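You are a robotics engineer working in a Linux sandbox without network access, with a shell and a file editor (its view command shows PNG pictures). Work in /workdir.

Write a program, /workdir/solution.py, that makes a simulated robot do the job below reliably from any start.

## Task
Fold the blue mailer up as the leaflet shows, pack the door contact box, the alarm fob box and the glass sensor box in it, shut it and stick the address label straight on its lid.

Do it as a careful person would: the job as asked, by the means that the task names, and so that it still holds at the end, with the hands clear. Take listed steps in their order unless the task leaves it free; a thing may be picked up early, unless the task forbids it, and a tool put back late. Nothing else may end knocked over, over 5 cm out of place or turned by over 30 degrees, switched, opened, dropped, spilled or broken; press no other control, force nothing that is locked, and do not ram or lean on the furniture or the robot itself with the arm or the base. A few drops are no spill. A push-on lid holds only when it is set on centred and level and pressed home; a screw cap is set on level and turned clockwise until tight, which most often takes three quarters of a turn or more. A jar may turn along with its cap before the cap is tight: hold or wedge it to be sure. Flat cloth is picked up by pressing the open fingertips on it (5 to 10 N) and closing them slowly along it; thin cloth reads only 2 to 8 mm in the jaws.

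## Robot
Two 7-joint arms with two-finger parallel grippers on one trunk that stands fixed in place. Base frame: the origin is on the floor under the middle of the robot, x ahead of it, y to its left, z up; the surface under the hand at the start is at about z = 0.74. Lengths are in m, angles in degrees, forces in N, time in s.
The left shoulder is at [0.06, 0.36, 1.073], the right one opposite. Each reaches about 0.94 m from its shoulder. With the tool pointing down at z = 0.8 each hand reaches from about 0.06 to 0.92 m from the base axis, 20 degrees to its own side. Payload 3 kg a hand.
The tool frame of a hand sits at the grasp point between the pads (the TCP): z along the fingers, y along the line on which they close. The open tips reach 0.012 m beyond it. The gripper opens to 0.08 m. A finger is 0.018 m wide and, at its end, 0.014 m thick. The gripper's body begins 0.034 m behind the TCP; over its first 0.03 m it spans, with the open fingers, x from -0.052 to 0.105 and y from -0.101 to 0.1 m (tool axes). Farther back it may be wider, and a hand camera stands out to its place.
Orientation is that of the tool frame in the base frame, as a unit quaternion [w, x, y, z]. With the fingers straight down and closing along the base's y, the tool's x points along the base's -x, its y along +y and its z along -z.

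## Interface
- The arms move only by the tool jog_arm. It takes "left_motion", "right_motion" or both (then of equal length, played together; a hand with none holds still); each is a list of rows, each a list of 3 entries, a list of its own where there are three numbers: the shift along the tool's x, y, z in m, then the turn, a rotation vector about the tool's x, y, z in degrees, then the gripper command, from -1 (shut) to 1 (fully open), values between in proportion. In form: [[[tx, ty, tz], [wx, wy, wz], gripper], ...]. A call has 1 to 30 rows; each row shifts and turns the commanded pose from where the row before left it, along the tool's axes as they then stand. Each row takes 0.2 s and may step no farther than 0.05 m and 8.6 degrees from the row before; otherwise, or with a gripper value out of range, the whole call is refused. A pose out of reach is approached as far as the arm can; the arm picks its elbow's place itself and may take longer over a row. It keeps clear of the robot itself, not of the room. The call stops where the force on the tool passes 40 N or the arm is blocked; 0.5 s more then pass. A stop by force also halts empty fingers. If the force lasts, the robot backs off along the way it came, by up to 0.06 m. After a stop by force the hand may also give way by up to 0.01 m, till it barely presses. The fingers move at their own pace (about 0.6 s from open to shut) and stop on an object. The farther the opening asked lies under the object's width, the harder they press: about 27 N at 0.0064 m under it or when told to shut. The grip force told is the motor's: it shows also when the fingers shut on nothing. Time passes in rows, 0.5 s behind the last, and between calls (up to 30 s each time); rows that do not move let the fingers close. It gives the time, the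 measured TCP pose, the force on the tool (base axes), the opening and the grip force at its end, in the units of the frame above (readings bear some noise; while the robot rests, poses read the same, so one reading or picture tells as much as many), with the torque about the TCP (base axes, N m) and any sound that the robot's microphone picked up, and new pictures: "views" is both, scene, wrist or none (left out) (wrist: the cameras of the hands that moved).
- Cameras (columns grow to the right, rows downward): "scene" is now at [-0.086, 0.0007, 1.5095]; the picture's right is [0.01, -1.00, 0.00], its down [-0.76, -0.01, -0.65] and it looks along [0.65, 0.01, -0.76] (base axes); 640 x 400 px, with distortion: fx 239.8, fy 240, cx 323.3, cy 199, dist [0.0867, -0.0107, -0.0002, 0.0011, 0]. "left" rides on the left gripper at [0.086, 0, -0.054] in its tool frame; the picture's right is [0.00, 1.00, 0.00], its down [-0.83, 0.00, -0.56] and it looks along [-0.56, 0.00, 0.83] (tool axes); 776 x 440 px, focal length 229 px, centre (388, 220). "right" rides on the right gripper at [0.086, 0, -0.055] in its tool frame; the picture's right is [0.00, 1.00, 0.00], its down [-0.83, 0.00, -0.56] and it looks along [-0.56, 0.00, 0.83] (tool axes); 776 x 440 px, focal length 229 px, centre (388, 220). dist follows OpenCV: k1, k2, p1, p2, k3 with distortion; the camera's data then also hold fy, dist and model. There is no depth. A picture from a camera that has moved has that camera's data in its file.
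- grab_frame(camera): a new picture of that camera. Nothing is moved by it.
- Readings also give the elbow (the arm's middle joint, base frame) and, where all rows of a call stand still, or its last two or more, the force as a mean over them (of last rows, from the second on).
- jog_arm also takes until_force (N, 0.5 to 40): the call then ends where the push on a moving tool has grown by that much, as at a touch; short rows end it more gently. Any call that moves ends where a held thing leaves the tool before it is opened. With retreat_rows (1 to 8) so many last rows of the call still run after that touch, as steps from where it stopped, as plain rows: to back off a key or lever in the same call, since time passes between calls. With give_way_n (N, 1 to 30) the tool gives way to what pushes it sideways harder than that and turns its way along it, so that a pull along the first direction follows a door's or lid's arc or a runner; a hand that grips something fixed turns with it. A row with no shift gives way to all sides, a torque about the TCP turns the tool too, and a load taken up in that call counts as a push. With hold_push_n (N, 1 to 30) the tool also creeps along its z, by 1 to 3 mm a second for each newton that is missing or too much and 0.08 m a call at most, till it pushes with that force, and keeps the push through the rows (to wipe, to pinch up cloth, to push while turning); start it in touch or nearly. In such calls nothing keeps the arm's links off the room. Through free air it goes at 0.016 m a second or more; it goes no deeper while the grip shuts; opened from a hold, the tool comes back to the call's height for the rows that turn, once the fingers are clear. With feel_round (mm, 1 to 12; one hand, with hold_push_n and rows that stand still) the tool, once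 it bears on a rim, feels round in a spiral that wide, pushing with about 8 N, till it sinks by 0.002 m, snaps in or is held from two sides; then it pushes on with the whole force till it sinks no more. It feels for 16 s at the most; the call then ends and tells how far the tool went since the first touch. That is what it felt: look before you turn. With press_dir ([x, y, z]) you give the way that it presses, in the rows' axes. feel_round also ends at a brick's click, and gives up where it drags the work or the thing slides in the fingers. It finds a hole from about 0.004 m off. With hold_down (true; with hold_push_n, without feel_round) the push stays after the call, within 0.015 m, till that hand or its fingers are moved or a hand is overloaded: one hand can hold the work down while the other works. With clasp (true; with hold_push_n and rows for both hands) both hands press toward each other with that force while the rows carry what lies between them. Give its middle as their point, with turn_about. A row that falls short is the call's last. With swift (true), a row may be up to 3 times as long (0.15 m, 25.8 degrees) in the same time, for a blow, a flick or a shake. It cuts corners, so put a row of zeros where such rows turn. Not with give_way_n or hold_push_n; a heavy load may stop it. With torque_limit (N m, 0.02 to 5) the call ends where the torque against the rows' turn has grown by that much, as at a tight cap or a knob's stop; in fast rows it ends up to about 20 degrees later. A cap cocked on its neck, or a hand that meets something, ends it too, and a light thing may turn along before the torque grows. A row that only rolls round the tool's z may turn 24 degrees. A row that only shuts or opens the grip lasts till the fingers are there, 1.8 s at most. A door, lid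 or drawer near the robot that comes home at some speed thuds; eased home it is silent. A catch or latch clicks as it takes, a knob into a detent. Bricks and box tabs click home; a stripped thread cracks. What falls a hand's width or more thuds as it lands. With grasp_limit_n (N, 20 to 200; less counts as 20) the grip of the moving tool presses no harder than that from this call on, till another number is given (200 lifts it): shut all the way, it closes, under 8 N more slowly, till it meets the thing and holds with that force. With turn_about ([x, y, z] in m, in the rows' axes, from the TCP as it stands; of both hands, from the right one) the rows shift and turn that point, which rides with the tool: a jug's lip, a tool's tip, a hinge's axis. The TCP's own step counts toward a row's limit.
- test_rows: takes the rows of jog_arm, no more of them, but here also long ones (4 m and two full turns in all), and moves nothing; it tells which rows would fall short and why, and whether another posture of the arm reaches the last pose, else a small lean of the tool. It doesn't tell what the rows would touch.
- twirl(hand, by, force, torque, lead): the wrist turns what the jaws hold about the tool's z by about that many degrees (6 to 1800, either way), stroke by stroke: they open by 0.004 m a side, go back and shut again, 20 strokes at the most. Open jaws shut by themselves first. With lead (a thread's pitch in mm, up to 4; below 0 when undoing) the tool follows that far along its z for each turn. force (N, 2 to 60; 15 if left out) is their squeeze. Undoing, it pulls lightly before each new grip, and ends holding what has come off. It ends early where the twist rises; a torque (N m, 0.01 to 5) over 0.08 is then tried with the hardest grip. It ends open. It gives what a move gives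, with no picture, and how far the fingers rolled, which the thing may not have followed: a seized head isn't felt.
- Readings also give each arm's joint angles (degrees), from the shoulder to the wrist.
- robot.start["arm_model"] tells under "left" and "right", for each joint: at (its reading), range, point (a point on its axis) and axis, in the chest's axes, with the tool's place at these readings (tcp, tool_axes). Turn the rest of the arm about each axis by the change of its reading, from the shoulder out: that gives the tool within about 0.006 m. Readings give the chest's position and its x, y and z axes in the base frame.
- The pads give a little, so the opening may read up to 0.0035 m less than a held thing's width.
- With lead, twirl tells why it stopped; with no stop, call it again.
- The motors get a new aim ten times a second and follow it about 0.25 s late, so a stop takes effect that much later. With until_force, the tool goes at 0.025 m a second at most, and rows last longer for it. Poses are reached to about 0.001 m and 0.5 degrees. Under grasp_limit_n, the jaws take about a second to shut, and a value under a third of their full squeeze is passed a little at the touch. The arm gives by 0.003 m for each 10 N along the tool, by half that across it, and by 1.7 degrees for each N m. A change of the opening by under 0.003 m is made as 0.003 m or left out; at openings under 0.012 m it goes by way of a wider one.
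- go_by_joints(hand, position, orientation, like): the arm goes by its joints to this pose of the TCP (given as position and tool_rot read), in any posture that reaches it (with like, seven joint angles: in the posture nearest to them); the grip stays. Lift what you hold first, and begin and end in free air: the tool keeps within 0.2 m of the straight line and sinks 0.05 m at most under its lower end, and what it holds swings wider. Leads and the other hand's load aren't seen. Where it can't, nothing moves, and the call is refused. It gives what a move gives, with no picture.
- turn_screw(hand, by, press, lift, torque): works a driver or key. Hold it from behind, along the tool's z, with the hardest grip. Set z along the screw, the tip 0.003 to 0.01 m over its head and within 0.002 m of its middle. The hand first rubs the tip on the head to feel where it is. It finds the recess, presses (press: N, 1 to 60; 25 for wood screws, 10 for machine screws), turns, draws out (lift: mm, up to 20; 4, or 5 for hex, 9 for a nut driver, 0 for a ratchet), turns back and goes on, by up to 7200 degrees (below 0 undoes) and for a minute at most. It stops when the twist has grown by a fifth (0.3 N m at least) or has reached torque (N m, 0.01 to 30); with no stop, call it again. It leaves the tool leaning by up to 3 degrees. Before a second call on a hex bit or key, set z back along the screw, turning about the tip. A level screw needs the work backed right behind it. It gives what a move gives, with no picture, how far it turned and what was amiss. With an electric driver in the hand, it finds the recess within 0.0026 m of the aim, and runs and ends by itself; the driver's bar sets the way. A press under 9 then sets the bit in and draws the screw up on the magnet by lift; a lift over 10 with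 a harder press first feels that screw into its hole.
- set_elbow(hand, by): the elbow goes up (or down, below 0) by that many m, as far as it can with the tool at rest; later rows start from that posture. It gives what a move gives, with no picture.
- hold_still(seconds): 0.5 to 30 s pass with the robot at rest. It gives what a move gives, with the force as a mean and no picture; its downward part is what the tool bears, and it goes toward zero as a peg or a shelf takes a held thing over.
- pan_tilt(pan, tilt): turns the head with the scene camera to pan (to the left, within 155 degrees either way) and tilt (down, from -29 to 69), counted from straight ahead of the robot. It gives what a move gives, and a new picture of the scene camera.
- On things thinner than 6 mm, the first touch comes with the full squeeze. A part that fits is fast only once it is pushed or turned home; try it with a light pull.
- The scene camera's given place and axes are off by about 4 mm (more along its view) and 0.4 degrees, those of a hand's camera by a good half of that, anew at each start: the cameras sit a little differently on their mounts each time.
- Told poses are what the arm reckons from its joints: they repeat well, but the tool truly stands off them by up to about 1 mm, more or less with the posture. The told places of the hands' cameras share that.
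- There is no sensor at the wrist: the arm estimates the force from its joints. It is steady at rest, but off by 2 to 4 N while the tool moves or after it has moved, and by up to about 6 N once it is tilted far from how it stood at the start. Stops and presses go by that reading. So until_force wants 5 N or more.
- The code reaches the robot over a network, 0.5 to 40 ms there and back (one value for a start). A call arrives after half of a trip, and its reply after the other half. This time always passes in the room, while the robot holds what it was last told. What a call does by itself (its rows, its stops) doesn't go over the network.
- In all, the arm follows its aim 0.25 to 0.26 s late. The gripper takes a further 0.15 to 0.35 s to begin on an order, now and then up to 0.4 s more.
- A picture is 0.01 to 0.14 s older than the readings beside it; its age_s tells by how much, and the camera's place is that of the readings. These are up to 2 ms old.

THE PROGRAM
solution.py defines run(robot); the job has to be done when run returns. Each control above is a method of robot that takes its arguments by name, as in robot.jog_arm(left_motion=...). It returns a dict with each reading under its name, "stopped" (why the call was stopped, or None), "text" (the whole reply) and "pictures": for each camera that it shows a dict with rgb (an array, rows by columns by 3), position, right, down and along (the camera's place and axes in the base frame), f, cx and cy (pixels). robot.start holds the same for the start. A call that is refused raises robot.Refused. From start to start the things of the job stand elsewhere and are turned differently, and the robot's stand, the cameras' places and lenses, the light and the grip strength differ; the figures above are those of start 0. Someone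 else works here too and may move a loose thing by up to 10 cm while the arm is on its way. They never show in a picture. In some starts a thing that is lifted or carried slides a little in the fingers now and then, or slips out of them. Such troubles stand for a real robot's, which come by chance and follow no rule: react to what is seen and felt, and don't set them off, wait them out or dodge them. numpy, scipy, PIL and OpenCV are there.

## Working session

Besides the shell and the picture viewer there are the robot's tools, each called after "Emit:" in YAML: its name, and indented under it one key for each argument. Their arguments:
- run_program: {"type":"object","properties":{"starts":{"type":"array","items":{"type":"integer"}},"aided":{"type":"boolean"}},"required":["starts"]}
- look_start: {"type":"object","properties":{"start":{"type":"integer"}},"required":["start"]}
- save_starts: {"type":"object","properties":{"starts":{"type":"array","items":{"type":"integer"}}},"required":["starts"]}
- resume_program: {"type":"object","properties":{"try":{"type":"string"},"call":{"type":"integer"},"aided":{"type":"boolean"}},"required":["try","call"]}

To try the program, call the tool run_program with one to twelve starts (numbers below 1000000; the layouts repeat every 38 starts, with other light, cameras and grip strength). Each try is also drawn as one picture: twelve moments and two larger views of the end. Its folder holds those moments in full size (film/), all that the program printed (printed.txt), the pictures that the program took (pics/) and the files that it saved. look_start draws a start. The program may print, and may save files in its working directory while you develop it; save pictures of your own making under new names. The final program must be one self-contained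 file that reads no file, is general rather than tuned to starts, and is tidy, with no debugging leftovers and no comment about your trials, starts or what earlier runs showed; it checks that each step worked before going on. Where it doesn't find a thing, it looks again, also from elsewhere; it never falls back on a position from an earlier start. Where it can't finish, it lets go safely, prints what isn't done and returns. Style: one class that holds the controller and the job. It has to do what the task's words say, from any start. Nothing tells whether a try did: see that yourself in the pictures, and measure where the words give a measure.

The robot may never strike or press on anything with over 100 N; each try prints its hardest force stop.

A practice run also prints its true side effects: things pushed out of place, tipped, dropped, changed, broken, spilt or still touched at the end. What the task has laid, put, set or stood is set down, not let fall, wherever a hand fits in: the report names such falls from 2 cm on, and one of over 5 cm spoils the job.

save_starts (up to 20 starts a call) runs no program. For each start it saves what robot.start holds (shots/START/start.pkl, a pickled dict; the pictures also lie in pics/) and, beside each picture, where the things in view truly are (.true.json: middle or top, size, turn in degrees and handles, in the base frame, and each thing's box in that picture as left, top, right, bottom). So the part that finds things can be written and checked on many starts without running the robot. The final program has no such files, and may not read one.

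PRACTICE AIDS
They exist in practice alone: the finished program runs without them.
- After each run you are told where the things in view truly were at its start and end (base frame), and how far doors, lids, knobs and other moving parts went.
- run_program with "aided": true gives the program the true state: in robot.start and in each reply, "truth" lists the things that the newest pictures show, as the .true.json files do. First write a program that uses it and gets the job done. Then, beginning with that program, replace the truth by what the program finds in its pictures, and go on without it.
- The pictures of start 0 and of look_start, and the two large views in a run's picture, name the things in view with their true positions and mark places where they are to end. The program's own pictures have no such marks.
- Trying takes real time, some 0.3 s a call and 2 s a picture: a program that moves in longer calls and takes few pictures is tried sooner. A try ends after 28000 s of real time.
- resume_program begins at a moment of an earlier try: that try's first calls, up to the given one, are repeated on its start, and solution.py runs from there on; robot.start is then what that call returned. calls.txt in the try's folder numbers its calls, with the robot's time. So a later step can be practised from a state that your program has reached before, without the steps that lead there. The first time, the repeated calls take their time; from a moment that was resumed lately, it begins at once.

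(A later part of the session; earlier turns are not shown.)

```bash
cd /workdir; sed -n 830,1200p sol.py
```

```text
        self.move(self.wing_grip(*held, 12), step=5)
        self.grip(self.near, 0)
        if not 1 < self.width(self.near) < 6:
            raise Trouble("the wing is not between the fingers")
        return held

    def pin_side(self):
        """Pins the mailer on the far side: the end of the flat side wall, or the top of the finished one."""
        if self.named("outer-") in self.locked:
            self.pin("wall", 26, [(-140, -24, 130), (-90, -24, 80)], ry(-26) @ ALONG_FAR, 32, (9, 0, 12))
        else:
            self.pin("side", 20, [(-225, 0, 200), (-225, 0, 11)], ry(12) @ ALONG_FAR, 50)

    def raise_back(self):
        """Swings the lid up by its wing, and with it the back wall."""
        held = self.take_wing()
        if held[0] < 25:
            self.pin("base", 25, [(-60, 10, 170), (-20, 5, 100), (-20, 5, 14)], rx(-14) @ ACROSS, 0)
            self.swing(held, (30, 0, 48), (55, 0, 35), (30, 0, 40))
            held = 30, 0, 40
        self.pin_side()
        # The lid is bent back before the ears drag on the side walls, so that its crease does not resist as well.
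        self.swing(held, (85, 0, 5), (122, -52, -12), (133, -66, -12))
        for back in range(136, 158, 3):
            held = back, np.interp(back, [133, 157], [-66, -50]), -15
            self.move(self.wing_grip(*held), step=2)
            if np.linalg.norm(self.force(self.near)) > 30:
                break
        self.wait(3)
        self.swing(held, (110, -25, -25), (95, 0, -25), (86, -18, -8))
        self.grip(self.near, 40)
        self.withdraw(self.near, 70)

    def ear_finger(self, wall, angle):
        """The near hand with one finger against the outside of an ear."""
        if wall == "front":
            rot = ry(np.interp(angle, [75, 130], [22, 0])) @ ACROSS
            y, gap, tip, half = -59 - np.interp(angle, [75, 130], [14, 30]), 0, TIP, (9, 14, 0)
            upright = np.interp(angle, [60, 100, 160], [92, 86, 76])
        else:
            swing = np.interp(angle, [12, 95], [1, 0])
            rot = ry(39 * swing) @ rx(np.interp(angle, [12, 95, 160], [0, 12, 16])) @ rz(90 * swing) @ ACROSS
            gap = np.interp(angle, [20, 85], [80, 18])
            y, tip, half = 59 + 38, (0, -gap / 2 - 7, 12), (9, 7, 0)
            upright = np.interp(angle, [100, 160], [82, 68])
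        angles = {wall: self.locked.get(wall, upright), wall + " ear+": angle}
        outward = -folded(angles, wall + " ear+")[0][:, 2]
        reach = np.interp(angle, [0, 90], [46, 42])
        return self.at(on_panel(angles, wall + " ear+", 90 + reach, y, -np.abs(outward @ rot) @ half), rot, gap, tip)

    def fold_ear(self, wall):
        self.pin_side()
        first, last = max(self.angle(wall + " ear+") - 30, -30), (152 if self.locked else 160) - 3 * (wall == "front")
        position, rot, gap = self.ear_finger(wall, first)
        outside = [(self.at((240, 30, 200), ACROSS)[0], rot, gap)] if wall == "back" else []
        self.move(outside + [(position - depth * rot[:, 2], rot, gap) for depth in (70, 0)])
        self.move([self.ear_finger(wall, a) for a in sweep(first, last, 6)])
        self.wait(2)
        self.move([self.ear_finger(wall, a) for a in sweep(last, 90, 8)])
        self.move([self.by(self.near, 12, -5, 0), self.by(self.near, 12, -20, 60)])

    def upright(self, wall):
        """Stands a wall up again by pressing on the top edge of its ear."""
        def finger(angle, above):
            angles = {wall: angle, wall + " ear+": self.angle(wall + " ear+")}
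            edge = on_panel(angles, wall + " ear+", 124, -126 if wall == "front" else 126, 1.5)
            return self.at(edge + (0, 0, above), rx(0 if wall == "front" else 15) @ ACROSS, 0)

        self.pin_side()
        first = self.angle(wall)
        self.move([finger(first, above) for above in (100, 25, 5)])
        self.move([finger(a, -1) for a in sweep(first, 92, 2)], until_force=6)
        self.leave(self.near, 0, 0, 25)

    def roll_side(self):
        """Rolls the side wall up and over the ears."""
        def toe(x, z, lean, gap=0):
            return self.at((x, 0, z), ry(lean) @ ACROSS, gap, (0, gap / 2 + 14, 12))

        def straddle(outer, reach, lean, gap):
            return self.at(on_panel({"outer+": outer}, "outer+", 93.2 + reach, 0), ry(lean) @ ACROSS, gap, (0, -gap / 2, 12))

        self.pin_side()
        if self.angle("outer+") > 25:
            self.move([toe(200, 170, 35, 45), toe(175, 84, 35, 45)])
        else:
            if self.angle("outer+") + self.angle("top+") + self.angle("inner+") > 14:
                self.move([toe(262, 130, 26), toe(255, 9, 26), toe(226, 11, 26), toe(205, 45, 26)])
            else:
                self.peel((241, 0), (-1, 0), ACROSS, 75)
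                x, _, z = self.where(self.near, (0, 14, 12))
                self.move(toe(x, z - 1, 26), step=3)
            self.move([toe(182, 56, 26), toe(165, 50, 24), toe(171, 22, 17)], step=4)
            self.move([toe(93.2 + 80 * cos(a), 1.5 + 80 * sin(a), 17) for a in sweep(15, 72, 3)])
        self.move([toe(110, 84, 35, 45), straddle(60, 57, 48, 58), straddle(75, 54, 42, 62), straddle(90, 50, 30, 62),
                   straddle(90, 46, 22, 56), straddle(90, 42, 15, 48), straddle(90, 34, 5, 32), straddle(90, 31, 0, 18)], step=4)
        self.latch()
        self.grip(self.near, 30)
        self.move(self.at((89.8, 0, 100), ACROSS))

    def latch(self):
        """Straddling the rolled wall, creases its top with the palm, then squeezes it and presses the tabs home."""
        def press(x, first, gap):
            self.move(self.at((x, 0, 27), ACROSS, first), step=0.6)
            for z in range(25, 12, -1):
                self.move([self.at((x, 0, z), ACROSS, gap)] * 2, step=0.6)
                if self.clicks >= clicks + 2 or np.linalg.norm(self.force(self.near)) > 33.5:
                    break
            self.wait(2)
            self.move([self.at((x, 0, 31), ACROSS, gap)] * 2)

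        clicks = self.clicks
        self.move([self.at((89.8, 0, 33), ACROSS, 8)] * 5)
        for _ in range(3):
            self.move([self.at((83.5, 0, 33), ACROSS, 24)] * 4)
            press(83.5, 24, 33)
            self.move([self.at((89.8, 0, 31), ACROSS, 8.5)] * 6, step=2)
            press(89.8, 8.5, 8.5)
            if self.clicks > clicks:
                return
        raise Trouble("the tabs do not click into their slots")

    # ------------------------------------------------------------------ packing

    def approach(self, name, tint, faces, guess, reach, turns, arrive):
        """Finds a thing and lets the near hand arrive over it; a close look from there must confirm the place."""
        pose = self.find(self.near, name, tint, faces, guess, reach, turns, 2.5)
        for _ in range(TRIES):
            self.frame = before = pose
            arrive()
            self.frame = pose = self.find(self.near, name, tint, faces, before, 110, 40, 2.5, [self.view(self.near)])
            if np.linalg.norm((pose - before)[:2]) < 15 and self.aim[self.near][0][2] < TABLE + 280:
                return
        raise Trouble(name + " does not stay in sight")

    def pack(self):
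        self.side = -1
        self.unpin()
        self.look()
        for name in GOODS:
            self.achieve("pack the " + name, lambda: self.is_packed(name), lambda: self.load(name))

    def is_packed(self, name):
        """Whether enough of the mailer's floor, seen at the height of the boxes, has the tint of this one."""
        width, length, height, tint, _ = GOODS[name]
        grid = placed(self.mailer, np.stack(np.meshgrid(np.arange(-78, 79, 2), np.arange(-50, 51, 2), 3 + height), -1)[:, :, 0])
        area = max(4 * sample(tinted(view, tint) * (1 - tinted(view, "blue")), project(view, grid)).sum() for view in self.views)
        return not self.holding and area > 0.55 * width * length

    def load(self, name):
        if not self.holding:
            self.pick(name)
        self.put(name)

    def check_grip(self, name):
        if abs(self.width(self.near) - GOODS[name][0] + 1.5) > 4:
            self.holding = None
            raise Trouble(f"the {name} is not in the hand")

    def pick(self, name):
        """Takes a box by the upper half of its long sides."""
        width, length, height, tint, _ = GOODS[name]
        faces = cuboid(width, length, TRAY_FLOOR, TRAY_FLOOR + height)
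        self.approach("the " + name, tint, faces, vec(*self.tray[:2], SQUARE - 20), 200, 90,
                      lambda: self.move(self.at((0, 40, 120), ACROSS, 80)))
        self.move([self.at((0, -6, z), ACROSS, width + 20) for z in (60, 32)])
        if self.move(self.at((0, -6, 13), ACROSS), step=4, until_force=8):
            raise Trouble(f"a finger has met something beside the {name}")
        self.grip(self.near, 0, grasp_limit_n=20)
        self.holding, self.taken_at = self.near, self.aim[self.near]
        self.check_grip(name)
        self.move(self.at((0, -6, 110), ACROSS))
        self.check_grip(name)

    def put(self, name):
        """Lowers the held box into the mailer. Beside a wall the hand leans inward, to reach down to the floor."""
        width, *_, x = GOODS[name]
        lean = -15 * np.sign(x) if abs(x) > 20 else 0
        rot, low = ry(lean) @ ACROSS, 19 if lean else 29.5
        self.frame = self.mailer
        self.move([self.at((260, -25, 115), ACROSS), self.at((0, -15, 115), ACROSS)])
        self.check_grip(name)
        self.look()
        self.move(self.at((0.7 * x, -2, 92), rot))
        self.move([self.at((x, -2, z), rot) for z in (50, low)], step=4, until_force=7)
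        if self.where(self.near)[2] > low + 24:
            raise Trouble(f"the {name} has met something on its way down")
        self.holding = None
        self.grip(self.near, width + 5)
        self.move([self.at((0.7 * x, -2, 85), rot), self.at((0, -15, 150), ACROSS)], grasp_limit_n=200)

    # ------------------------------------------------------------------ shutting

    def shut(self):
        for self.side in (1, -1):
            self.crease(self.fold_wing, 78, {"wing+": 89, "lid": -22}, BOX_ROOM)
        self.crease(self.bend_flap, 42, {"flap": 55, "lid": -30})
        self.crease(self.tuck, 55, {"lid": 90, "flap": 90})
        self.crease(self.press_lid, 87, {"lid": 90, "flap": 90})

    def around(self, panel, angle):
        """The near hand with one finger on the outside of a wing or the flap, the other one behind the lid."""
        if panel == "flap":
            hinge, out, rot = vec(40, 244.6, 1.5), vec(0, 1, 0), rx(-90) @ ALONG
            reach = np.interp(angle, [90, 150], [50, 42])
        else:
            hinge, out, rot = vec(82, 202, 1.5), vec(1, 0, 0), rz(18) @ ry(90) @ ACROSS
            reach = np.interp(angle, [90, 155], [46, 35])
        up = vec(0, 0, 1)
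        normal = out * sin(angle) - up * cos(angle)
        tip = hinge + reach * (out * cos(angle) + up * sin(angle)) + normal * (1.5 + np.abs(normal @ rot) @ (9, 7, 0))
        gap = 62 if angle < 100 else tip[2] - 7 + np.interp(angle, [100, 135], [20, 0])
        return self.on({"back": 88, "lid": self.angle("lid")}, "lid", tip, rot, gap, (0, gap / 2 + 7, 12))

    def squeeze(self, panel, last):
        """Folds a wing or the flap toward the lid."""
        first = self.angle(panel) - 22
        position, rot, gap = self.around(panel, first)
        above = position - 25 * rot[:, 2] + (0, 0, 70 * (panel != "flap"))
        self.move([(above, rot, gap), (position, rot, gap)])
        self.move([self.around(panel, a) for a in sweep(first, last, 6)])

    def fold_wing(self):
        # One finger pins the front wall, while the end of the hand's body keeps the lid from tipping forward.
        self.pin("front", 22, [(-34, -110, 150), (-34, -95, 88), (-34, -59, 78)], ALONG_FAR, 52, (0, -33, 12))
        self.squeeze("wing+", 156)
        self.wait(2)
        self.move([self.around("wing+", a) for a in sweep(156, 75, 8)])
        self.move(self.by(self.near, 60, 0, 20))
        self.unpin()

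    def pin_corner(self):
        self.pin("corner", 26, [(-160, -40, 150), (-90, -40, 80)], ry(-40) @ ALONG_FAR, 6, (9, 0, 12))

    def bend_flap(self):
        """Breaks the flap's crease; while the lid leans back, its own crease takes the moment."""
        def grip(lid, flap, gap=0, y=288):
            return self.on({"back": 88, "lid": lid, "flap": flap}, "flap", (40, y, 1.5), rx(-90) @ ALONG, gap, TCP)

        self.pin_corner()
        lid, flap = self.angle("lid"), self.angle("flap")
        self.move([self.at((120, 130, 330), ALONG, 60)] + [grip(lid, flap, 60, y) for y in (350, 288)])
        self.grip(self.near, 0)
        if not 1 < self.width(self.near) < 6:
            raise Trouble("the flap is not between the fingers")
        self.move([grip(np.interp(a, [flap, 90], [lid, -68]), a) for a in sweep(flap, 110, 5)])
        self.wait(2)
        self.move([grip(np.interp(a, [53, 110], [-20, -68]), a) for a in sweep(110, 53, 4)])
        self.grip(self.near, 50)
        self.move([grip(-20, 53, 50, 350), self.at((120, 40, 310), ALONG)])

    def ridge(self, slope, flap, gap=None):
        """The near hand astride the flap's crease, with the lid at this slope and the flap squeezed to this angle."""
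        angles = {"back": 90, "lid": 90 - slope, "flap": flap}
        rot = rx(np.interp(slope, [0, 33, 120], [6, 15, -22])) @ ALONG
        touch = on_panel(angles, "lid", 25, 244.6 - 36)
        if gap is None:
            normal = folded(angles, "flap")[0][:, 2]
            gap = (touch - on_panel(angles, "flap", 25, 244.6)) @ normal / abs(rot[:, 1] @ normal)
        return self.at(touch, rot, gap, (0, np.sign(rot[1, 1]) * gap / 2, 12))

    def tuck(self):
        """Brings the lid down with the flap squeezed under it, and lets the flap spring out behind the front wall."""
        def squeezed(slope):
            return self.ridge(slope, np.interp(slope, [33, 120], [122, 150]))

        self.pin_corner()
        self.squeeze("flap", 160)
        self.move([squeezed(slope) for slope in sweep(92 - self.angle("lid"), 62, 5)])
        self.unpin()
        self.move([squeezed(slope) for slope in sweep(62, 22, 3)])
        self.move([self.ridge(22, 0, gap) for gap in (45, 55, 65, 78)])
        self.move([self.ridge(slope, 0, 78) for slope in sweep(22, 4, 2)])
        self.move(self.ridge(-2, 0, 78), step=1, until_force=15)
        self.leave(self.near, 0, 0, 70)

    def press(self, x, y, rot, gap):
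        """Presses on the lid where it should be when it is shut."""
        self.move([self.at((x, y, z), rot, gap) for z in (LID_HEIGHT + 20 + 100 * cos(self.angle("lid")), LID_HEIGHT + 6)], step=20)
        self.move([self.at((x, y, LID_HEIGHT - 3.5), rot, gap)] * 3, step=2)
        self.move(self.at((x, y, LID_HEIGHT + 20), rot, gap))

    def press_lid(self):
        self.press(0, -35, ACROSS, 30)

    # ------------------------------------------------------------------ labelling

    def label(self):
        self.side = 1
        self.achieve("stick the label on", lambda: self.label_on_lid() is not None, self.stick_label)
        self.frame = self.label_on_lid()
        for gap in (0, 46):
            self.press(0, 0, ALONG, gap)
        self.look({"lid": 90})
        self.crease(self.press_lid, 87, {"lid": 90, "flap": 90})

    def label_on_lid(self):
        return locate(self.views, "white", [rectangle(*LABEL, LID_HEIGHT)], self.mailer, 50, 30, 2.5)

    def pad(self, y, z, gap):
        """The near hand, leaning toward the robot, with the inner edge of its front fingertip at this place."""
        return self.at((0, y, z), rx(35) @ ALONG, gap, (0, -np.sign(ALONG[1, 1]) * gap / 2, 12))

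    def take_label(self):
        """Lifts the end that overhangs the feeder, pinches it and peels the label off."""
        def arrive():
            # Only with its wrist flipped can the arm lean the hand this far toward its own shoulder.
            if self.now[self.near + "_joint angles"][4] > -60:
                self.swing_arm(self.near, self.pad(max(-60, 560 - self.frame[0]), 230, 80), POSTURE_FLIPPED)
            self.move(self.pad(-60, 140, 80))

        guess = vec(*placed(self.feeder, (0, -FEEDER_Y, 0))[:2], self.feeder[2])
        self.approach("the label", "white", [rectangle(*LABEL, LABEL_HEIGHT)], guess, 130, 40, arrive)
        self.move([self.pad(-66, 100, 48), self.pad(-55, 61, 48), self.pad(-36, 61, 48)])
        self.move([self.pad(-35, 70, 44), self.pad(-32, 82, 40), self.pad(-26, 92, 36)], step=3)
        self.move([self.pad(-26, 92, gap) for gap in (30, 24, 18, 12, 6, 0, 0, 0)])
        self.holding, self.taken_at = self.near, self.aim[self.near]
        self.move([self.pad(-22, 104, 0), self.pad(-10, 132, 0), self.pad(10, 170, 0)], step=4)
        self.move(self.by(self.near, -70, 0, 0))
        view = self.view(self.near)
        if sample(tinted(view, "white"), project(view, placed(self.frame, rectangle(30, 30, LABEL_HEIGHT, 15))[None])).mean() > 0.5:
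            self.holding = None
            raise Trouble("the label is still on the feeder")

    def stick_label(self):
        def laying(slope):
            return self.pad(45 - 59.5 * cos(slope) - 20 * sin(35), LID_HEIGHT + 59.5 * sin(slope) + 20 * cos(35), 0)

        if not self.holding:
            self.take_label()
        self.look()
        self.pin("lid", 12, [(-150, 0, 160), (-68, 0, 80)], ry(-45) @ ALONG_FAR, 0, (9, 0, 12))
        self.move([self.pad(0, 175, 0)])
        self.move([laying(slope) for slope in [57, *sweep(57, 0, 4)]], step=5)
        self.holding = None
        y, z = self.where(self.near)[1:]
        self.move([self.pad(y, z, gap) for gap in (6, 12, 18, 24, 24)])
        self.move([self.pad(y - 14, z + 8, 24), self.pad(y - 35, z + 12, 24)], step=2)
        self.move(self.pad(y - 40, z + 70, 24))
        self.park(self.near)
        self.unpin()

    # ------------------------------------------------------------------ the job

    def run(self):
        steps = [("find the things", self.survey), ("fold the mailer", self.fold), ("pack the boxes", self.pack),
                 ("shut the mailer", self.shut), ("label the lid", self.label)]
        for index, (_, step) in enumerate(steps):
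            try:
                step()
            except Trouble as trouble:
                print(f"Stopped: {trouble}. Not done: " + ", ".join(goal for goal, _ in steps[index:]))
                self.give_up()
                return
        print("The mailer is folded, packed, shut and labelled.")

    def give_up(self):
        """Puts back what a hand still holds and takes both hands away."""
        try:
            if self.holding:
                hand, (position, rot) = self.holding, self.taken_at
                self.go(hand, [self.by(hand, 0, 0, 100), (position + (0, 0, 150), rot, None), (position + (0, 0, 25), rot, None)])
                self.go(hand, (position, rot, None), step=4, until_force=7)
                self.holding = None
            self.back_off()
        except Trouble as trouble:
            print("The hands could not get clear:", trouble)


def run(robot):
    Packer(robot).run()
```

```bash
cd /workdir; cat aid.py; cat solution.py; cat lg.sh; cat ed.py; nproc; free -g
```

```text
import sys,pickle,os,traceback,time,inspect
from sol import *
import model
np.set_printoptions(suppress=True,precision=1,linewidth=200)
NAMES={'front wall':'front','back wall':'back','lid':'lid','tuck flap':'flap'}; SH={'front':'F','back':'B','lid':'L','flap':'T'}
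for w,s,S in (('right','+','R'),('left','-','L')):
    for n,k,c in (('outer wall','outer','o'),('wall top','top','t'),('inner wall','inner','i'),('front ear','front ear','f'),('back ear','back ear','b'),('lid wing','wing','w')):
        NAMES[w+' '+n]=k+s; SH[k+s]=S+c
def short(o): return ' '.join(o.split()).replace('[ ','[').replace('. ',' ').replace('.]',']').replace(' ]',']')
SKIP=('move','check_grip','go','leave','grip','withdraw','push','<lambda>','prepared','achieve','crease','look','press')
class Aid(Packer):
    trace=()   # functions whose moves are logged
    stop=None
    def __init__(s,robot):
        s.T={}; s.n=0; s.said=''; s.last={}; s.depth=0
        super().__init__(robot); s.keep(robot.start)
        s.id=str(int(abs(sum(robot.start['pictures']['scene']['position']))*1e5)) if 'scene' in robot.start.get('pictures',{}) else ''
    def keep(s,r):
        for t in r.get('truth') or []: s.T[t['name']]=t
    def who(s): return [(f.function,f.lineno) for f in inspect.stack(0) if f.filename.endswith('sol.py') and f.function not in SKIP+('call',)]
    def call(s,c,**k):
        q0={h:s.now[h+'_joint angles'] for h in HANDS}
        r=super().call(c,**k); s.n+=1; s.keep(r)
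        if c!='grab_frame':
            with open('joints.pkl','ab') as f: pickle.dump((s.n,s.who()[:1],c,k,q0,{h:s.now[h+'_joint angles'] for h in HANDS},r['stopped'],{h:s.now[h+'_contact_force'] for h in HANDS}),f)
        for l in r.get('text','').split('\n'):
            if not l.startswith(('clock','left_','right_','chest','head','left joints','right joints','truth','picture')) and l.strip() and 'as much as was asked' not in l and l!='taken' and 'left the tool' not in l and 'stops so far' not in l and 'stopped in row' not in l: print('   >>',s.n,s.who()[:1],l[:110])
        if c=='jog_arm' and s.trace:
            w=s.who()
            if w and w[0][0] in s.trace: s.note('  %s:%d'%w[0])
        return r
    chunk=0
    def move(s,near=None,far=None,step=40.,**o):
        w=s.who() if s.chunk else []
        if w and w[0][0] in s.trace and far is None and isinstance(near,list) and len(near)>1 and not o:
            k=1 if len(near)<10 else s.chunk
            for i in range(0,len(near),k): super().move(near[i:i+k],None,step)
            return False
        return super().move(near,far,step,**o)
    def true_angles(s): return {NAMES[n[12:]]:t['now'] for n,t in s.T.items() if n[12:] in NAMES}
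    def tp(s,n='blue mailer'):
        t=s.T[n]; return vec(t['centre'][0]*1000,t['centre'][1]*1000,t['yaw'])
    def err(s,p,n='blue mailer',add=0,mod=360):
        if n not in s.T: return '?'
        t=s.tp(n)+(0,0,add); e=local(t,(*p[:2],0)); e[2]=(p[2]-t[2]+mod/2)%mod-mod/2; return str(e.round(1))
    def look(s,expected=None):
        t=time.process_time(); s.depth+=1
        try: f=super().look(expected)
        finally: s.depth-=1
        w=[n for n,_ in s.who()]
        o=f"L {w[0] if w else ''} c{s.n} {f:.2f} "
        if s.T:
            a=s.true_angles(); est={**s.angles,**s.locked}; names={s.named(n) for n in expected or {}}
            o+=f"e{s.err(s.mailer)} "+' '.join('%s%.0f/%.0f'%(SH[k],est.get(k,0),a[k]) for k in CREASES if k in a and (k in names or abs(a[k]-est.get(k,0))>5))
        else: o+=' '.join('%s%.0f'%(SH[s.named(k)],s.angle(k)) for k in expected or {})
        if 'make_room' in w or not s.T: o+=f' at{s.mailer.round()}'
        if w[:1]!=['pin'] or f<.75: print(short(o))
        if w[:1] not in(['pin'],['make_room'],['put']): s.save()
        if s.stop and s.stop(s): raise SystemExit
        return f
    def survey(s):
        if s.tray is not None: return
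        super().survey()
        if s.T: print(short(f"survey c{s.n} {s.mailer.round()} {s.free_span[0]:.0f} e{s.err(s.mailer)} tray{s.err(s.tray,'yellow pick tray',0,180)} lab{s.err(vec(*placed(s.feeder,(0,-38,0))[:2],s.feeder[2]),'address label')}"))
        s.save()
    def approach(s,name,*a):
        super().approach(name,*a); n=name[4:].replace('label','address label')
        if s.T: print(short(f"A {n[:5]} c{s.n} {s.frame.round()} e{s.err(s.frame,n,0 if 'label' in n else 90,180)}"))
    def things(s):
        if s.T: print(short(' '.join(f"{n[:4]}{local(s.tp(),vec(*s.T[n]['centre'])*1000).round()}{(s.T[n]['yaw']-s.tp()[2]+45)%90-45:+.0f}/{s.T[n]['tilt']}" for n in [*GOODS,'address label'] if n in s.T)))
    def note(s,text=''):
        a=s.true_angles(); o=f"{text} c{s.n} ["+' '.join('%s%.0f'%(SH[k],a[k]) for k in a if abs(a[k]-s.last.get(k,0))>=1.5)+']'
        s.last.update({k:v for k,v in a.items() if abs(v-s.last.get(k,0))>=1.5})
        if s.T: o+=' M'+s.err(s.mailer)
        for h in (s.near,s.far):
            t=f" {h[0]}{np.round(s.where(h),1)} f{np.round(s.force(h)).astype(int)} w{s.now[h+'_width']*1000:.0f}"
            key=t.split(' f')[0]
            if h==s.near or key!=s.said: o+=t
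            if h==s.far: s.said=key
        print(short(o))
    def clr(s,lim=4):
        p=s.tp(); M=rz(p[2])
        print('   ~',model.clear({h[0]:(local(p,s.pose(h)[0]),M.T@s.pose(h)[1],s.now[h+'_width']*1000) for h in HANDS},{SH[k]:v for k,v in s.true_angles().items()},lim),s.q())
    def q(s): return ' '.join(h[0]+str(np.round(s.now[h+'_joint angles']).astype(int).tolist()).replace(' ','') for h in HANDS)
    def back_off(s):
        if s.T: s.note('  at'); s.clr()
        super().back_off()
    def key(s): return '_'.join('%.0f'%(v*1e4) for h in HANDS for v in s.now[h+'_position'])+'_%.0f'%(s.now['clock']*10)
    def save(s):
        pickle.dump({k:v for k,v in s.__dict__.items() if k not in ('robot','now','trace','stop','chunk')}|{'views':[{k:(v.astype(np.float16) if k=='colour' else v) for k,v in w.items() if k not in('blue','white','black','brown')} for w in s.views]},open(f'/workdir/state/{s.key()}.pkl','wb'))
    def restore(s):
        if s.now['clock']>1:
            k=vec(*s.key().split('_')); F=sorted(os.listdir('/workdir/state'),key=lambda f:-os.path.getmtime('/workdir/state/'+f))
            f=min(F,key=lambda f:np.abs((vec(*f[:-4].split('_'))-k)*vec(1,1,1,1,1,1,3)).sum())
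            s.__dict__.update(pickle.load(open('/workdir/state/'+f,'rb'))); print('resumed',s.n,k[-1],f[-9:-4])
            for w in s.views: w['colour']=w['colour'].astype(np.float32)
def main(f,quiet=False):
    def run(robot):
        b=Aid(robot); b.restore(); out=sys.stdout
        if quiet: sys.stdout=open('log.txt','w',buffering=1)
        try: f(b)
        except SystemExit: pass
        except Trouble as e:
            print('TROUBLE',e,[l.lineno for l in traceback.extract_tb(e.__traceback__)])
            if b.T: b.note('at'); b.clr()
        b.things(); print('end',b.n,round(b.now['clock'])); sys.stdout=out
    return run
import sys; sys.path.insert(0,'/workdir')
from aid import *
def job(b):
    b.trace=('raise_back','swing','tuck','squeeze','take_label','stick_label')
    b.survey(); b.fold(); b.pack(); b.shut(); b.label()
run=main(job,True)
#!/bin/bash
# lg.sh run start [lines]
sed -E 's/^L (fold|shut|pack|label|None)? ?//; s/Could not (fold the crease )?/!/; s/ at this try//; s/\(the readings.*//; s/the force on the tool passed its limit/F/; s/[rl]\.tip[+-]\/(tab|Ri|Li) -?[0-9]+,? ?//g; s/^   >> /> /' runs/$1_start$2/log.txt | grep -v '^door\|^end' | tail -${3:-99} | cut -c1-210
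def edit(*pairs,add='',f='sol.py'):
    s=open(f).read()
    for a,b in zip(pairs[::2],pairs[1::2]):
        assert s.count(a)==1,(s.count(a),a)
        s=s.replace(a,b)
    open(f,'w').write(s+add)
def swap(name,new,f='sol.py',indent='    '):
    import re
    s=open(f).read()
    m=re.search(r'^%sdef %s\(.*?(?=^%s(?:def |@|# ---|class )|^def |^class |\Z)'%(indent,name,indent),s,re.S|re.M); assert m,name
    tail=m.group(0)[len(m.group(0).rstrip('\n')):]
    open(f,'w').write(s[:m.start()]+(new.strip('\n')+tail if new.strip() else '')+s[m.end():])
2
               total        used        free      shared  buff/cache   available
Mem:               3           0           3           0           0           3
Swap:              0           0           0
```

```bash
cd /workdir; ls runs | tail -12; for s in 59 49; do echo == $s; ./lg.sh 071 $s 400 | grep -v 'swing:\|raise_back:' | tail -75; done
```

```text
069_start64
069_start71
069_start75
070_start50
070_start58
070_start71
071_start49
071_start50
071_start52
071_start55
071_start58
071_start59
== 59
make_room c189 0.97 e[-0.9 0.8 0] at[467 131 -90]
c202 0.97 e[-1.4 1 0.1] B88/89 Rb88/86
c210 1.00 e[-1.8 0.6 0] F88/90 Rf88/86
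!outer+: stopped in row 3 (left hand): F at 41 N 
at c220 [L-22 B89 Rb89 Lb90 Rt9 Ri126 Ro87 Lt84 Lo90 Li96 F90 Rf89 Lf90] M[4.2 0.6 0] r[75.3 0.4 47.2] f[2 -2 1] w35 l[-81.1 -22.5 77.7] f[0 0 -1] w32
   ~ l.body/L 4, l.body/Lw -1, l.tip+/Lt 0, l.tip-/Lt 1, r.tip-/Ro 0 l[25,9,-6,151,68,28,-134] r[52,30,-6,123,30,21,19]
c228 0.99 e[-1.6 1 -0.4] F88/90 B88/89 Ro50/85 Rt-35/2 Ri97/66 Rf90/86 Rb89/86
!outer+: stopped in row 13 (left hand): F at 40 N 
at c235 [Rt7 Ri116 Ro84] M[6.6 0.7 -0.3] r[72.5 0.8 52.8] f[2 1 3] w43 l[-82.5 -21.7 77.2] f[-1 0 -2] w32
   ~ l.body/L 1, l.body/Lw -3, l.tip+/Lt 1, l.tip-/Lt 1, r.tip-/Ro 0 l[23,9,-8,151,65,29,-135] r[68,33,-20,120,55,25,2]
c244 0.96 e[-1.3 0.7 -0.2] F88/90 B88/89 Ro52/82 Rt-34/1 Ri97/66 Rf90/86 Rb89/86
> 275 [('latch', 947)] heard: click, click
c282 0.98 e[-2.4 0.7 -0.3] F88/90 B88/89 Ro87/90 Rt80/79 Ri100/100 Rf90/90 Rb90/90 Lt80/94 Li100/86
c287 0.96 e[-1.7 1.4 -0.2] Lt80/93 Li100/86
A door c291 [488 495 -137] e[-1.6 0.7 0.1]
put c297 0.91 e[-2.4 0.9 -0.3] Lt80/93 Li100/86
c304 0.96 e[-1.4 0.6 -0.2] Lt80/93 Li100/86
A alarm c308 [434 438 -134] e[-1.8 1.3 0.4]
!pack the alarm fob box: a finger has met something beside the alarm fob box
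at c310 [Rt79 Ri100 Ro90 Lt93 Li86] M[-1.4 0.6 -0.2] l[0.7 -6.9 21.2] f[1 0 0] w64 r[-283.8 321.1 299.2] f[-2 1 3] w80
   ~  l[-10,16,-2,158,5,6,-60] r[34,-4,4,131,31,41,-73]
c315 0.96 e[-1.7 0.6 -0.3] Lt80/93 Li100/86
A alarm c319 [472 473 -135] e[-1.6 -0.1 -0.2]
put c325 0.91 e[-2.6 1 -0.6] Lt80/93 Li100/86
c332 0.97 e[-2.1 0.7 -0.3] Lt80/93 Li100/86
A glass c336 [380 382 -130] e[-1.2 -0.4 -0.3]
put c342 0.93 e[-2.7 0.5 -0.6] Lt80/93 Li100/86
c349 0.96 e[-1.8 0.6 -0.3] Lt80/93 Li100/86
squeeze:1049 c354 [] M[-2.6 1.4 -0.7] r[121 147.1 116.2] f[4 -3 1] w64 l[-32.3 -24.3 70.9] f[-4 -5 22] w51
squeeze:1050 c355 [L-20 Rw100] M[-2.6 1.4 -0.7] r[82.3 81.4 142.6] f[6 1 0] w63 l[-31.9 -24 71.2] f[-3 -3 22] w51
squeeze:1050 c356 [L-22 Rw157] M[-2.6 1.4 -0.7] r[54 81.3 142.8] f[4 -1 0] w17 l[-32 -24 71.1] f[-3 0 21] w51
c365 0.94 e[-1.9 0.7 -0.4] L-21/-24 Rw89/88 Lt80/93 Li100/86
squeeze:1049 c370 [Rw88] M[-0.7 1.6 -0] l[119.8 149.9 114] f[2 1 -1] w63 r[-32.8 -26.6 71] f[-9 -2 22] w51
squeeze:1050 c371 [L-20 Lw105] M[-0.7 1.6 -0] l[78 81.5 142.7] f[5 1 -2] w56 r[-32.5 -26.6 71.1] f[-9 -1 23] w51
squeeze:1050 c372 [L-24 Lw157] M[-0.7 1.6 -0] l[53.7 83.2 142.4] f[4 -1 -1] w16
c381 0.94 e[-1.9 0.4 -0.5] L-21/-24 Lt80/93 Li100/86 Lw88/89
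c395 0.99 e[-0.6 1 -0.3] L-27/-30 T60/54 Rt80/94 Ri100/86 Lt80/93 Li100/86
squeeze:1049 c396 [T59 L-30 Lw89 Rt94 Ri86] M[-0.6 1 -0.3] l[38.9 148.2 203.5] f[0 0 0] w61 r[-81.5 -41.3 79.1] f[-9 -4 25] w6
squeeze:1050 c397 [T158] M[-0.6 1 -0.3] l[39.5 93.2 143.9] f[1 0 3] w18 r[-81.5 -41.2 79.1] f[-9 -4 25] w6
tuck:1098 c398 [T133 L25] M[-0.6 1 -0.3] l[25.1 7.1 143.4] f[4 6 1] w31 r[-81.1 -41.2 79.2] f[-8 -4 25] w6
tuck:1100 c402 [T144 L57 B91] M[-1.3 14 -2.3] l[25.1 -30.1 106.5] f[1 -1 4] w33 r[-150.4 4.8 299.2] f[-1 -2 -1] w80
tuck:1100 c403 [T149 L62] M[-1.3 13 -2.3] l[24.4 -28.7 103.2] f[4 -4 10] w33 r[-150.3 4.5 299.4] f[-1 -2 -1] w80
tuck:1101 c404 [T107 L58] M[-2.2 21 -2.3] l[24.5 -50.4 95] f[0 2 3] w78 r[-150.3 4.8 299.2] f[-1 -2 0] w80
tuck:1102 c405 [T95 L84] M[-1.8 22.1 -3.3] l[24.2 -58.2 73.9] f[0 -1 3] w78 r[-150.2 4.7 299.3] f[0 -2 -1] w80
tuck:1103 c406 [T88 L91] M[-1.8 22.1 -3.3] l[24.2 -58.3 67.9] f[-1 -1 5] w78 r[-150.3 4.7 299.3] f[0 -2 -1] w80
tuck:1104 c407 [] M[-1.8 22.1 -3.3] l[24.5 -58.1 135.8] f[0 2 -2] w78 r[-150.3 4.8 299.2] f[-3 -2 0] w80
c411 0.87 e[-1.9 -0.4 -0.7] L91/91 T90/88 Rt80/93 Ri100/86 Lt80/93 Li100/86
A addre c416 [466 -320 -115] e[-1.9 0.5 0.6]
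take_label:1143 c417 [] M[-1.9 -0.4 -0.7] r[-0.8 -15.3 74.2] f[1 0 1] w48 l[-577.8 -268.4 299] f[-1 0 0] w78
take_label:1144 c418 [] M[-1.9 -0.4 -0.7] r[-0.5 -11.3 101.8] f[2 0 0] w37 l[-577.8 -268.3 299] f[-1 1 -3] w78
take_label:1145 c419 [] M[-1.9 -0.4 -0.7] r[-0.5 -25.2 91.1] f[1 -1 0] w0 l[-577.7 -268.4 299.1] f[-1 0 -2] w78
take_label:1147 c420 [] M[-1.9 -0.4 -0.7] r[-0.8 10.6 169.6] f[-1 0 0] w0 l[-577.8 -268.5 299] f[0 0 -3] w78
take_label:1148 c421 [] M[-1.9 -0.4 -0.7] r[-70.6 9.6 169.5] f[2 0 0] w0 l[-577.6 -268.5 299.1] f[-2 -1 -3] w78
stick_label c423 0.99 e[-0.8 -1.1 -1.8] Rt80/93 Ri100/86 Lt80/93 Li100/86
stick_label:1162 c427 [] M[-0.8 -1.1 -0.8] r[-0.7 -0.7 173.2] f[1 -1 2] w0 l[-59.9 1.5 77.8] f[-4 -1 11] w0
stick_label:1163 c428 [] M[-0.8 -1.1 -0.8] r[0.1 -26.1 86.5] f[2 -1 0] w0 l[-59.8 1.5 77.8] f[-4 -1 11] w0
stick_label:1166 c429 [] M[-0.8 -1.1 -0.8] r[-0.8 -15.9 92.3] f[1 -3 0] w24 l[-59.7 1.9 77.9] f[-4 -2 11] w0
stick_label:1167 c430 [] M[-0.8 -1.1 -0.8] r[-0.7 -51.5 103.2] f[-1 -1 -1] w24 l[-59.7 1.8 77.9] f[-2 -2 10] w0
stick_label:1168 c431 [] M[-0.8 -1.1 -0.8] r[-0.6 -57.6 160.9] f[1 -1 0] w24 l[-59.7 1.9 77.9] f[-5 -3 10] w0
c438 0.83 e[-1.1 0.6 0.1] L92/81 T90/97 Rt80/93 Ri100/86 Lt80/93 Li100/87
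!stick the label on: the label is not in sight
at c446 [T97 L81] M[-1.1 0.6 0.1] r[486.8 67.9 297.6] f[1 -2 0] w79 l[-149.5 0.5 299.2] f[0 0 -2] w80
   ~  l[14,-27,-17,150,21,58,-103] r[2,-12,3,135,1,57,4]
c449 0.84 e[-1.3 0.3 0.1] L93/81 T90/97 Rt80/93 Ri100/86 Lt80/93 Li100/87
!stick the label on: the label is not in sight
at c457 [] M[-1.3 0.3 0.1] r[486.6 67.4 297.4] f[0 -2 0] w79 l[-149.2 0.9 299.2] f[0 0 -1] w80
   ~  l[14,-27,-17,150,21,58,-103] r[0,-12,5,135,2,57,4]
c460 0.81 e[-1.2 0.4 0] L94/81 T90/97 Rt80/93 Ri100/86 Lt80/93 Li100/87
!stick the label on: the label is not in sight
at c468 [] M[-1.2 0.4 0] r[486.8 68.2 298.5] f[2 -2 1] w79 l[-149.6 0.3 299.2] f[-1 0 -2] w80
   ~  l[14,-27,-17,150,21,58,-103] r[-3,-12,8,135,2,57,4]
c471 0.80 e[-1.3 0.9 0] L95/81 T90/97 Rt80/93 Ri100/86 Lt80/93 Li100/87
TROUBLE could not stick the label on [101, 5, 1119, 690]
at c471 [] M[-1.3 0.9 0] r[149.2 -3.8 299.5] f[2 -1 0] w79 l[-149.3 -0.1 299.2] f[-1 0 -3] w80
   ~  l[14,-27,-17,150,21,58,-103] r[28,-6,12,134,32,40,-73]
== 49
survey c6 [558 -84 -122] 426 e[0.7 0.5 -0] tray[-2.3 -4.8 -0.6] lab[8.5 5.4 -0.6]
c29 0.95 e[0.3 1.1 -0.6] F84/85 Rf-7/-12 Lf-0/-12
make_room c37 0.97 e[1.9 0.5 -0.1] Rf-7/-12 Lf-0/-12 at[497 -52 -90]
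c82 0.94 e[0.9 1.1 0.3] B85/82 L-19/-16 Rf-7/-12 Rb-13/-21 Rw-2/0 Lf-0/-12 Lb-21/-21 Lw-5/-4
c91 0.95 e[1.3 1 0.4] B73/71 Rf-7/-12 Rb-14/-21 Lf-0/-12 Lb88/93
c100 0.95 e[0.7 1.1 -0.4] F73/72 Lf88/92 Lb88/93
c105 0.96 e[1.4 1.4 -0.2] F85/85 Lb87/93
c110 0.88 e[0.9 1.5 -0.1] B87/86
> 142 [('latch', 947)] heard: click, click
c148 0.90 e[2.2 1.7 0.2] F97/88 B88/88 Lo90/90 Lt80/79 Li100/101 Lf87/90 Lb90/90
make_room c160 0.96 e[1.7 1.9 0.2] at[502 81 -90]
c173 0.96 e[1.7 0.6 0.3] B88/90 Rb88/86 Lt80/94 Li100/86
c181 0.95 e[-0.7 2.6 0] F88/90 Rf88/86 Lt80/94 Li100/86
> 214 [('latch', 947)] heard: click, click
c220 0.98 e[-0.1 1.6 0.1] F88/90 B88/90 Ro88/90 Rt80/79 Ri100/100 Rf90/90 Rb90/90 Lt80/94 Li100/86
c225 0.92 e[0.6 1.9 0.4] Lt80/93 Li100/86
A door c229 [724 263 -87] e[-2.9 -1.1 0.3]
> 230 [('pick', 995)] the left forearm leant on something, up to 10 N
put c235 0.81 e[0.2 2.1 -0.3] Lt80/93 Li100/86
c243 0.89 e[1 1.1 0.2] Lt80/93 Li100/86
A alarm c247 [715 341 -83] e[-1.9 -1.2 -0.5]
put c253 0.84 e[0.3 1.9 -0.2] Lt80/93 Li100/86
c261 0.90 e[0.4 0.9 0.2] Lt80/93 Li100/86
A glass c265 [706 418 -80] e[-2.9 -0.7 -0.5]
put c271 0.86 e[-0.4 1.6 -0.1] Rw5/0 Lt80/93 Li100/86
c279 0.91 e[0.4 1 0.3] Lt80/93 Li100/86
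squeeze:1049 c284 [Rb90 L-22 Lf90 B90 Ro90 Rt79 Ri100 Rf90 F91 Lt93 Li86 Lo90 Lb90] M[-0.6 2.1 -0.1] r[121.6 143.4 117.6] f[0 2 3] w64 l[-32.1 -26.1 71.5] f[-5 -2 22] w51
squeeze:1050 c285 [Rw92 L-19] M[-0.6 2.1 -0.1] r[85.3 79.7 140.5] f[4 3 0] w63 l[-31.9 -26.2 71.6] f[-5 -3 22] w51
squeeze:1050 c286 [Rw158 L-22] M[-0.6 2.1 -0.1] r[52.8 80.4 139.9] f[3 0 3] w16 l[-31.9 -26 71.5] f[-5 -1 22] w51
c295 0.92 e[0.3 1.1 0.3] L-21/-23 Rw98/90 Lt80/93 Li100/86
squeeze:1049 c300 [Rw90] M[1.3 2 0.7] l[119.8 148.3 115.1] f[1 -2 1] w61 r[-32 -25.7 71] f[-4 -3 22] w51
squeeze:1050 c301 [L-20 Lw107] M[1.3 2 0.7] l[77.6 80.1 143.5] f[2 -2 1] w57 r[-31.8 -25.5 71] f[-3 -2 22] w51
squeeze:1050 c302 [L-23 Lw159] M[1.3 2 0.7] l[53.2 81.5 142.7] f[2 -1 3] w16 r[-31.7 -25.5 71] f[-4 -1 22] w51
c311 0.84 e[0.4 0.9 -0.6] L-20/-22 Lt80/93 Li100/86 Lw92/90
c326 0.88 e[1.3 0.9 0.1] L-27/-31 T58/55 Rt80/91 Ri100/89 Rw97/90 Lt80/93 Li100/86
squeeze:1049 c327 [L-31 Rt92 Ri89 T55 Lw90] M[1.3 0.9 0.1] l[39.4 152.9 203.6] f[3 1 0] w61 r[-81.5 -39.9 79.4] f[-3 -4 27] w6
squeeze:1050 c328 [T162] M[1.3 0.9 0.1] l[39.7 93.9 143.3] f[0 2 2] w15 r[-81.4 -39.8 79.4] f[-3 -3 27] w6
tuck:1098 c329 [L26 T133] M[1.3 0.9 0.1] l[24.7 8 142.4] f[3 3 1] w32 r[-81.3 -39.7 79.3] f[-2 -1 27] w6
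tuck:1100 c333 [L61 T137] M[1.2 7.8 -1.9] l[24.7 -29.1 103.7] f[-1 0 7] w35 r[-150.5 7.8 298.9] f[0 1 0] w80
tuck:1101 c334 [L58 T107] M[1.7 17.8 -3.9] l[24.9 -50.3 96.5] f[0 2 2] w78 r[-150.5 7.9 298.9] f[0 1 0] w80
tuck:1102 c335 [L83 T97] M[2.7 18.8 -3.9] l[24.9 -57.8 75.5] f[1 0 5] w78 r[-150.4 7.8 298.9] f[-1 1 0] w80
tuck:1103 c336 [L91 F89 T89] M[2.7 18.8 -3.9] l[25.2 -58.3 68] f[0 0 4] w78 r[-150.5 7.9 298.9] f[-1 1 0] w80
tuck:1104 c337 [L59 T106] M[2.7 18.8 -3.9] l[25.1 -57.9 137.6] f[1 1 -1] w78 r[-150.6 8 298.8] f[1 0 1] w80
c341 0.82 e[0.8 0.5 -0.5] L63/59 T99/106 Rt80/91 Ri100/88 Rw97/90 Lt80/93 Li100/86
c347 0.88 e[0.3 0.5 -0.6] L77/74 T90/98 Rt80/91 Ri100/88 Rw98/90 Lt80/93 Li100/86
c353 0.89 e[0.5 0.3 -0.5] L79/76 T90/98 Rt80/91 Ri100/88 Rw98/90 Lt80/93 Li100/86
c360 0.88 e[0.5 0.4 -0.4] L80/77 T90/98 Rt80/91 Ri100/88 Rw98/90 Lt80/93 Li100/86
c366 0.84 e[0.7 1 -0.6] L80/77 T90/98 Rt80/91 Ri100/88 Rw98/90 Lt80/93 Li100/86
TROUBLE could not fold the crease lid [101, 5, 1028, 701, 690]
at c366 [L77 T98] M[0.7 1 -0.6] l[150.2 5.7 298.6] f[1 -2 1] w78 r[-153.5 -0.6 298.9] f[0 1 1] w80
   ~  l[29,-19,-19,144,24,52,-93] r[43,-10,-16,136,29,45,-82]
```

```bash
cd /workdir; ls runs/071_start49 runs/071_start49/film runs/071_start49/pics | head -80; ./lg.sh 071 55 400 | grep -v 'swing:\|raise_back:' | tail -32; ls *.png pics
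```

```text
runs/071_start49:
calls.txt
film
film.png
joints.pkl
log.txt
pics
printed.txt
solution.py

runs/071_start49/film:
00_0s.png
01_46s.png
02_70s.png
03_115s.png
04_155s.png
05_223s.png
06_283s.png
07_398s.png
08_494s.png
09_691s.png
10_812s.png
11_947s.png

runs/071_start49/pics:
000_left.json
000_left.png
000_right.json
000_right.png
000_scene.json
000_scene.png
002_left.json
002_left.png
003_right.json
003_right.png
006_left.json
006_left.png
007_right.json
007_right.png
013_left.json
013_left.png
039_left.json
039_left.png
040_right.json
040_right.png
050_left.json
050_left.png
051_right.json
051_right.png
056_left.json
056_left.png
109_left.json
109_left.png
120_left.json
120_left.png
131_left.json
131_left.png
137_left.json
137_left.png
142_left.json
142_left.png
185_left.json
185_left.png
197_left.json
197_left.png
198_right.json
198_right.png
202_right.json
202_right.png
212_right.json
212_right.png
221_right.json
221_right.png
263_right.json
263_right.png
267_left.json
267_left.png
268_right.json
268_right.png
270_left.json
squeeze:1049 c377 [Rw101] M[0.3 -1.9 -0.5] l[40.2 -51.4 174] f[-2 0 -1] w63 r[-82.1 -38.4 79.5] f[-7 -7 25] w5
squeeze:1050 c378 [Rw103 L61 T114] M[-0.1 -16 5.5] l[38.6 -7.8 122.4] f[-2 -13 14] w22 r[-79.5 -35 79.3] f[-3 3 25] w5
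tuck:1098 c379 [Rw100 L44 T103] M[-0.1 -16 5.5] l[25 6.1 142.5] f[0 -1 0] w34 r[-79.3 -35.1 79.4] f[-3 2 26] w5
tuck:1100 c383 [Rw89 L72 T86] M[-0.1 -22.1 6.5] l[25.3 -29.7 100.7] f[-1 1 0] w34 r[-149.8 0.8 299.1] f[-2 -1 -1] w80
tuck:1101 c384 [] M[0.1 -18 5.5] l[25.5 -51.8 95.8] f[-1 2 0] w78 r[-149.7 0.8 299.1] f[-2 -2 0] w80
tuck:1102 c385 [L85 T66] M[0.1 -18 5.5] l[24.9 -58.5 75.9] f[0 -1 3] w78 r[-149.6 0.7 299.1] f[0 0 1] w80
tuck:1103 c386 [L87 T46] M[0.1 -18 5.5] l[24.6 -58.6 72.5] f[3 -4 15] w77 r[-149.7 0.5 299.2] f[-1 0 0] w80
tuck:1104 c387 [L52 T68] M[0.1 -18 5.5] l[25 -58.3 138.1] f[-1 0 -2] w78 r[-149.8 0.9 299] f[-2 0 0] w80
c391 0.90 e[-0.9 -2.2 0.2] L55/52 T65/68 Rt80/94 Ri100/85 Lt80/93 Li100/86
squeeze:1049 c396 [Rw102] M[-0.1 -1.5 -0.3] l[39.4 -60.8 169.5] f[-2 1 0] w63 r[-82.4 -39.3 79.5] f[-9 -7 26] w7
> 397 [('squeeze', 1050)] left hand out of reach, approached as far as the arm can: row 16 (row 16: joint 6 at its end (1 is at the shou
squeeze:1050 c397 [T88] M[-0.1 -1.5 -0.3] l[40.5 -43 132.3] f[-3 0 -1] w63 r[-82.3 -39.2 79.5] f[-8 -6 25] w7
!lid: a pose is out of reach
at c397 [] M[-0.1 -1.5 -0.3] l[40.5 -43 132.3] f[-3 0 -1] w63
   ~ l.tip-/T 0, r.tip+/F 1, r.tip+/Ro 2, r.tip+/Rt -0, r.tip+/Rf 2, r.tip+/Rw 2, r.tip-/Ro 2, r.tip-/Rt 0, r.tip-/Rf 4, r.tip-/Rw -0 l[-52,-55,112,166,5,-33,-19] r[38,15,3,143,108,27,-147]
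c405 0.90 e[-0.9 -1.9 0.1] L45/43 T84/86 Rt80/94 Ri100/86 Lt80/93 Li100/86
squeeze:1049 c410 [L48 T86] M[-0 -1.6 -0.3] l[40.1 -47.3 164.5] f[-2 1 -1] w64 r[-82 -38.9 79.4] f[-10 -4 26] w6
squeeze:1050 c411 [L61 T114] M[-0.7 -17.3 7.7] l[38.8 -5 123.5] f[-5 -12 10] w22 r[-79.1 -36.1 79.6] f[-5 3 28] w6
tuck:1098 c412 [L49 T97] M[-0.7 -17.3 7.7] l[24.7 6.6 142.8] f[-3 -4 -1] w34 r[-78.9 -36.1 79.7] f[-2 3 26] w6
tuck:1100 c416 [Rw89 L73 T86] M[1.9 -24.1 9.7] l[25.5 -29 100.4] f[-1 0 -1] w33 r[-149.3 19 299.3] f[-1 0 0] w80
tuck:1101 c417 [] M[1.9 -21.9 8.7] l[25.3 -51.2 95.8] f[-2 1 -2] w78 r[-149.3 19.2 299.3] f[-1 0 0] w80
tuck:1102 c418 [L85 T66] M[1.9 -21.9 8.7] l[25 -57.8 75.8] f[-2 -1 5] w78 r[-149.4 19.1 299.3] f[-1 -1 0] w80
tuck:1103 c419 [L87 T46] M[1.9 -21.9 8.7] l[24.8 -57.6 72.7] f[2 -3 15] w78 r[-149.3 18.9 299.4] f[-1 -1 0] w80
tuck:1104 c420 [L54 T68] M[1.9 -21.9 8.7] l[25.3 -58 137.8] f[-1 0 -1] w78 r[-149.5 19.2 299.2] f[0 0 0] w80
c424 0.92 e[-0.5 -1.8 0.4] L57/54 T65/68 Rt80/94 Ri100/85 Lt80/93 Li100/86
c430 0.85 e[-1 -2 -0.3] L58/55 T47/50 Rt80/94 Ri100/85 Lt80/93 Li100/86
c436 0.92 e[-0.6 -2.1 -0.3] L58/55 T44/47 Rt80/94 Ri100/85 Lt80/93 Li100/86
c442 0.89 e[-0.3 -2.4 0.4] L59/56 T41/45 Rt80/94 Ri100/85 Lt80/93 Li100/86
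c448 0.89 e[-0.4 -2 0.3] L59/56 T38/40 Rt80/94 Ri100/85 Lt80/93 Li100/86
TROUBLE could not fold the crease lid [101, 5, 1028, 701, 690]
at c448 [L56 T40] M[-0.4 -2 0.3] l[146.7 -43.8 298.9] f[0 1 -4] w79 r[-148 -11.9 298.9] f[0 -2 0] w80
   ~  l[23,-11,-9,137,29,52,-94] r[21,-11,3,138,33,48,-88]
m0.png
m1.png

pics:
```

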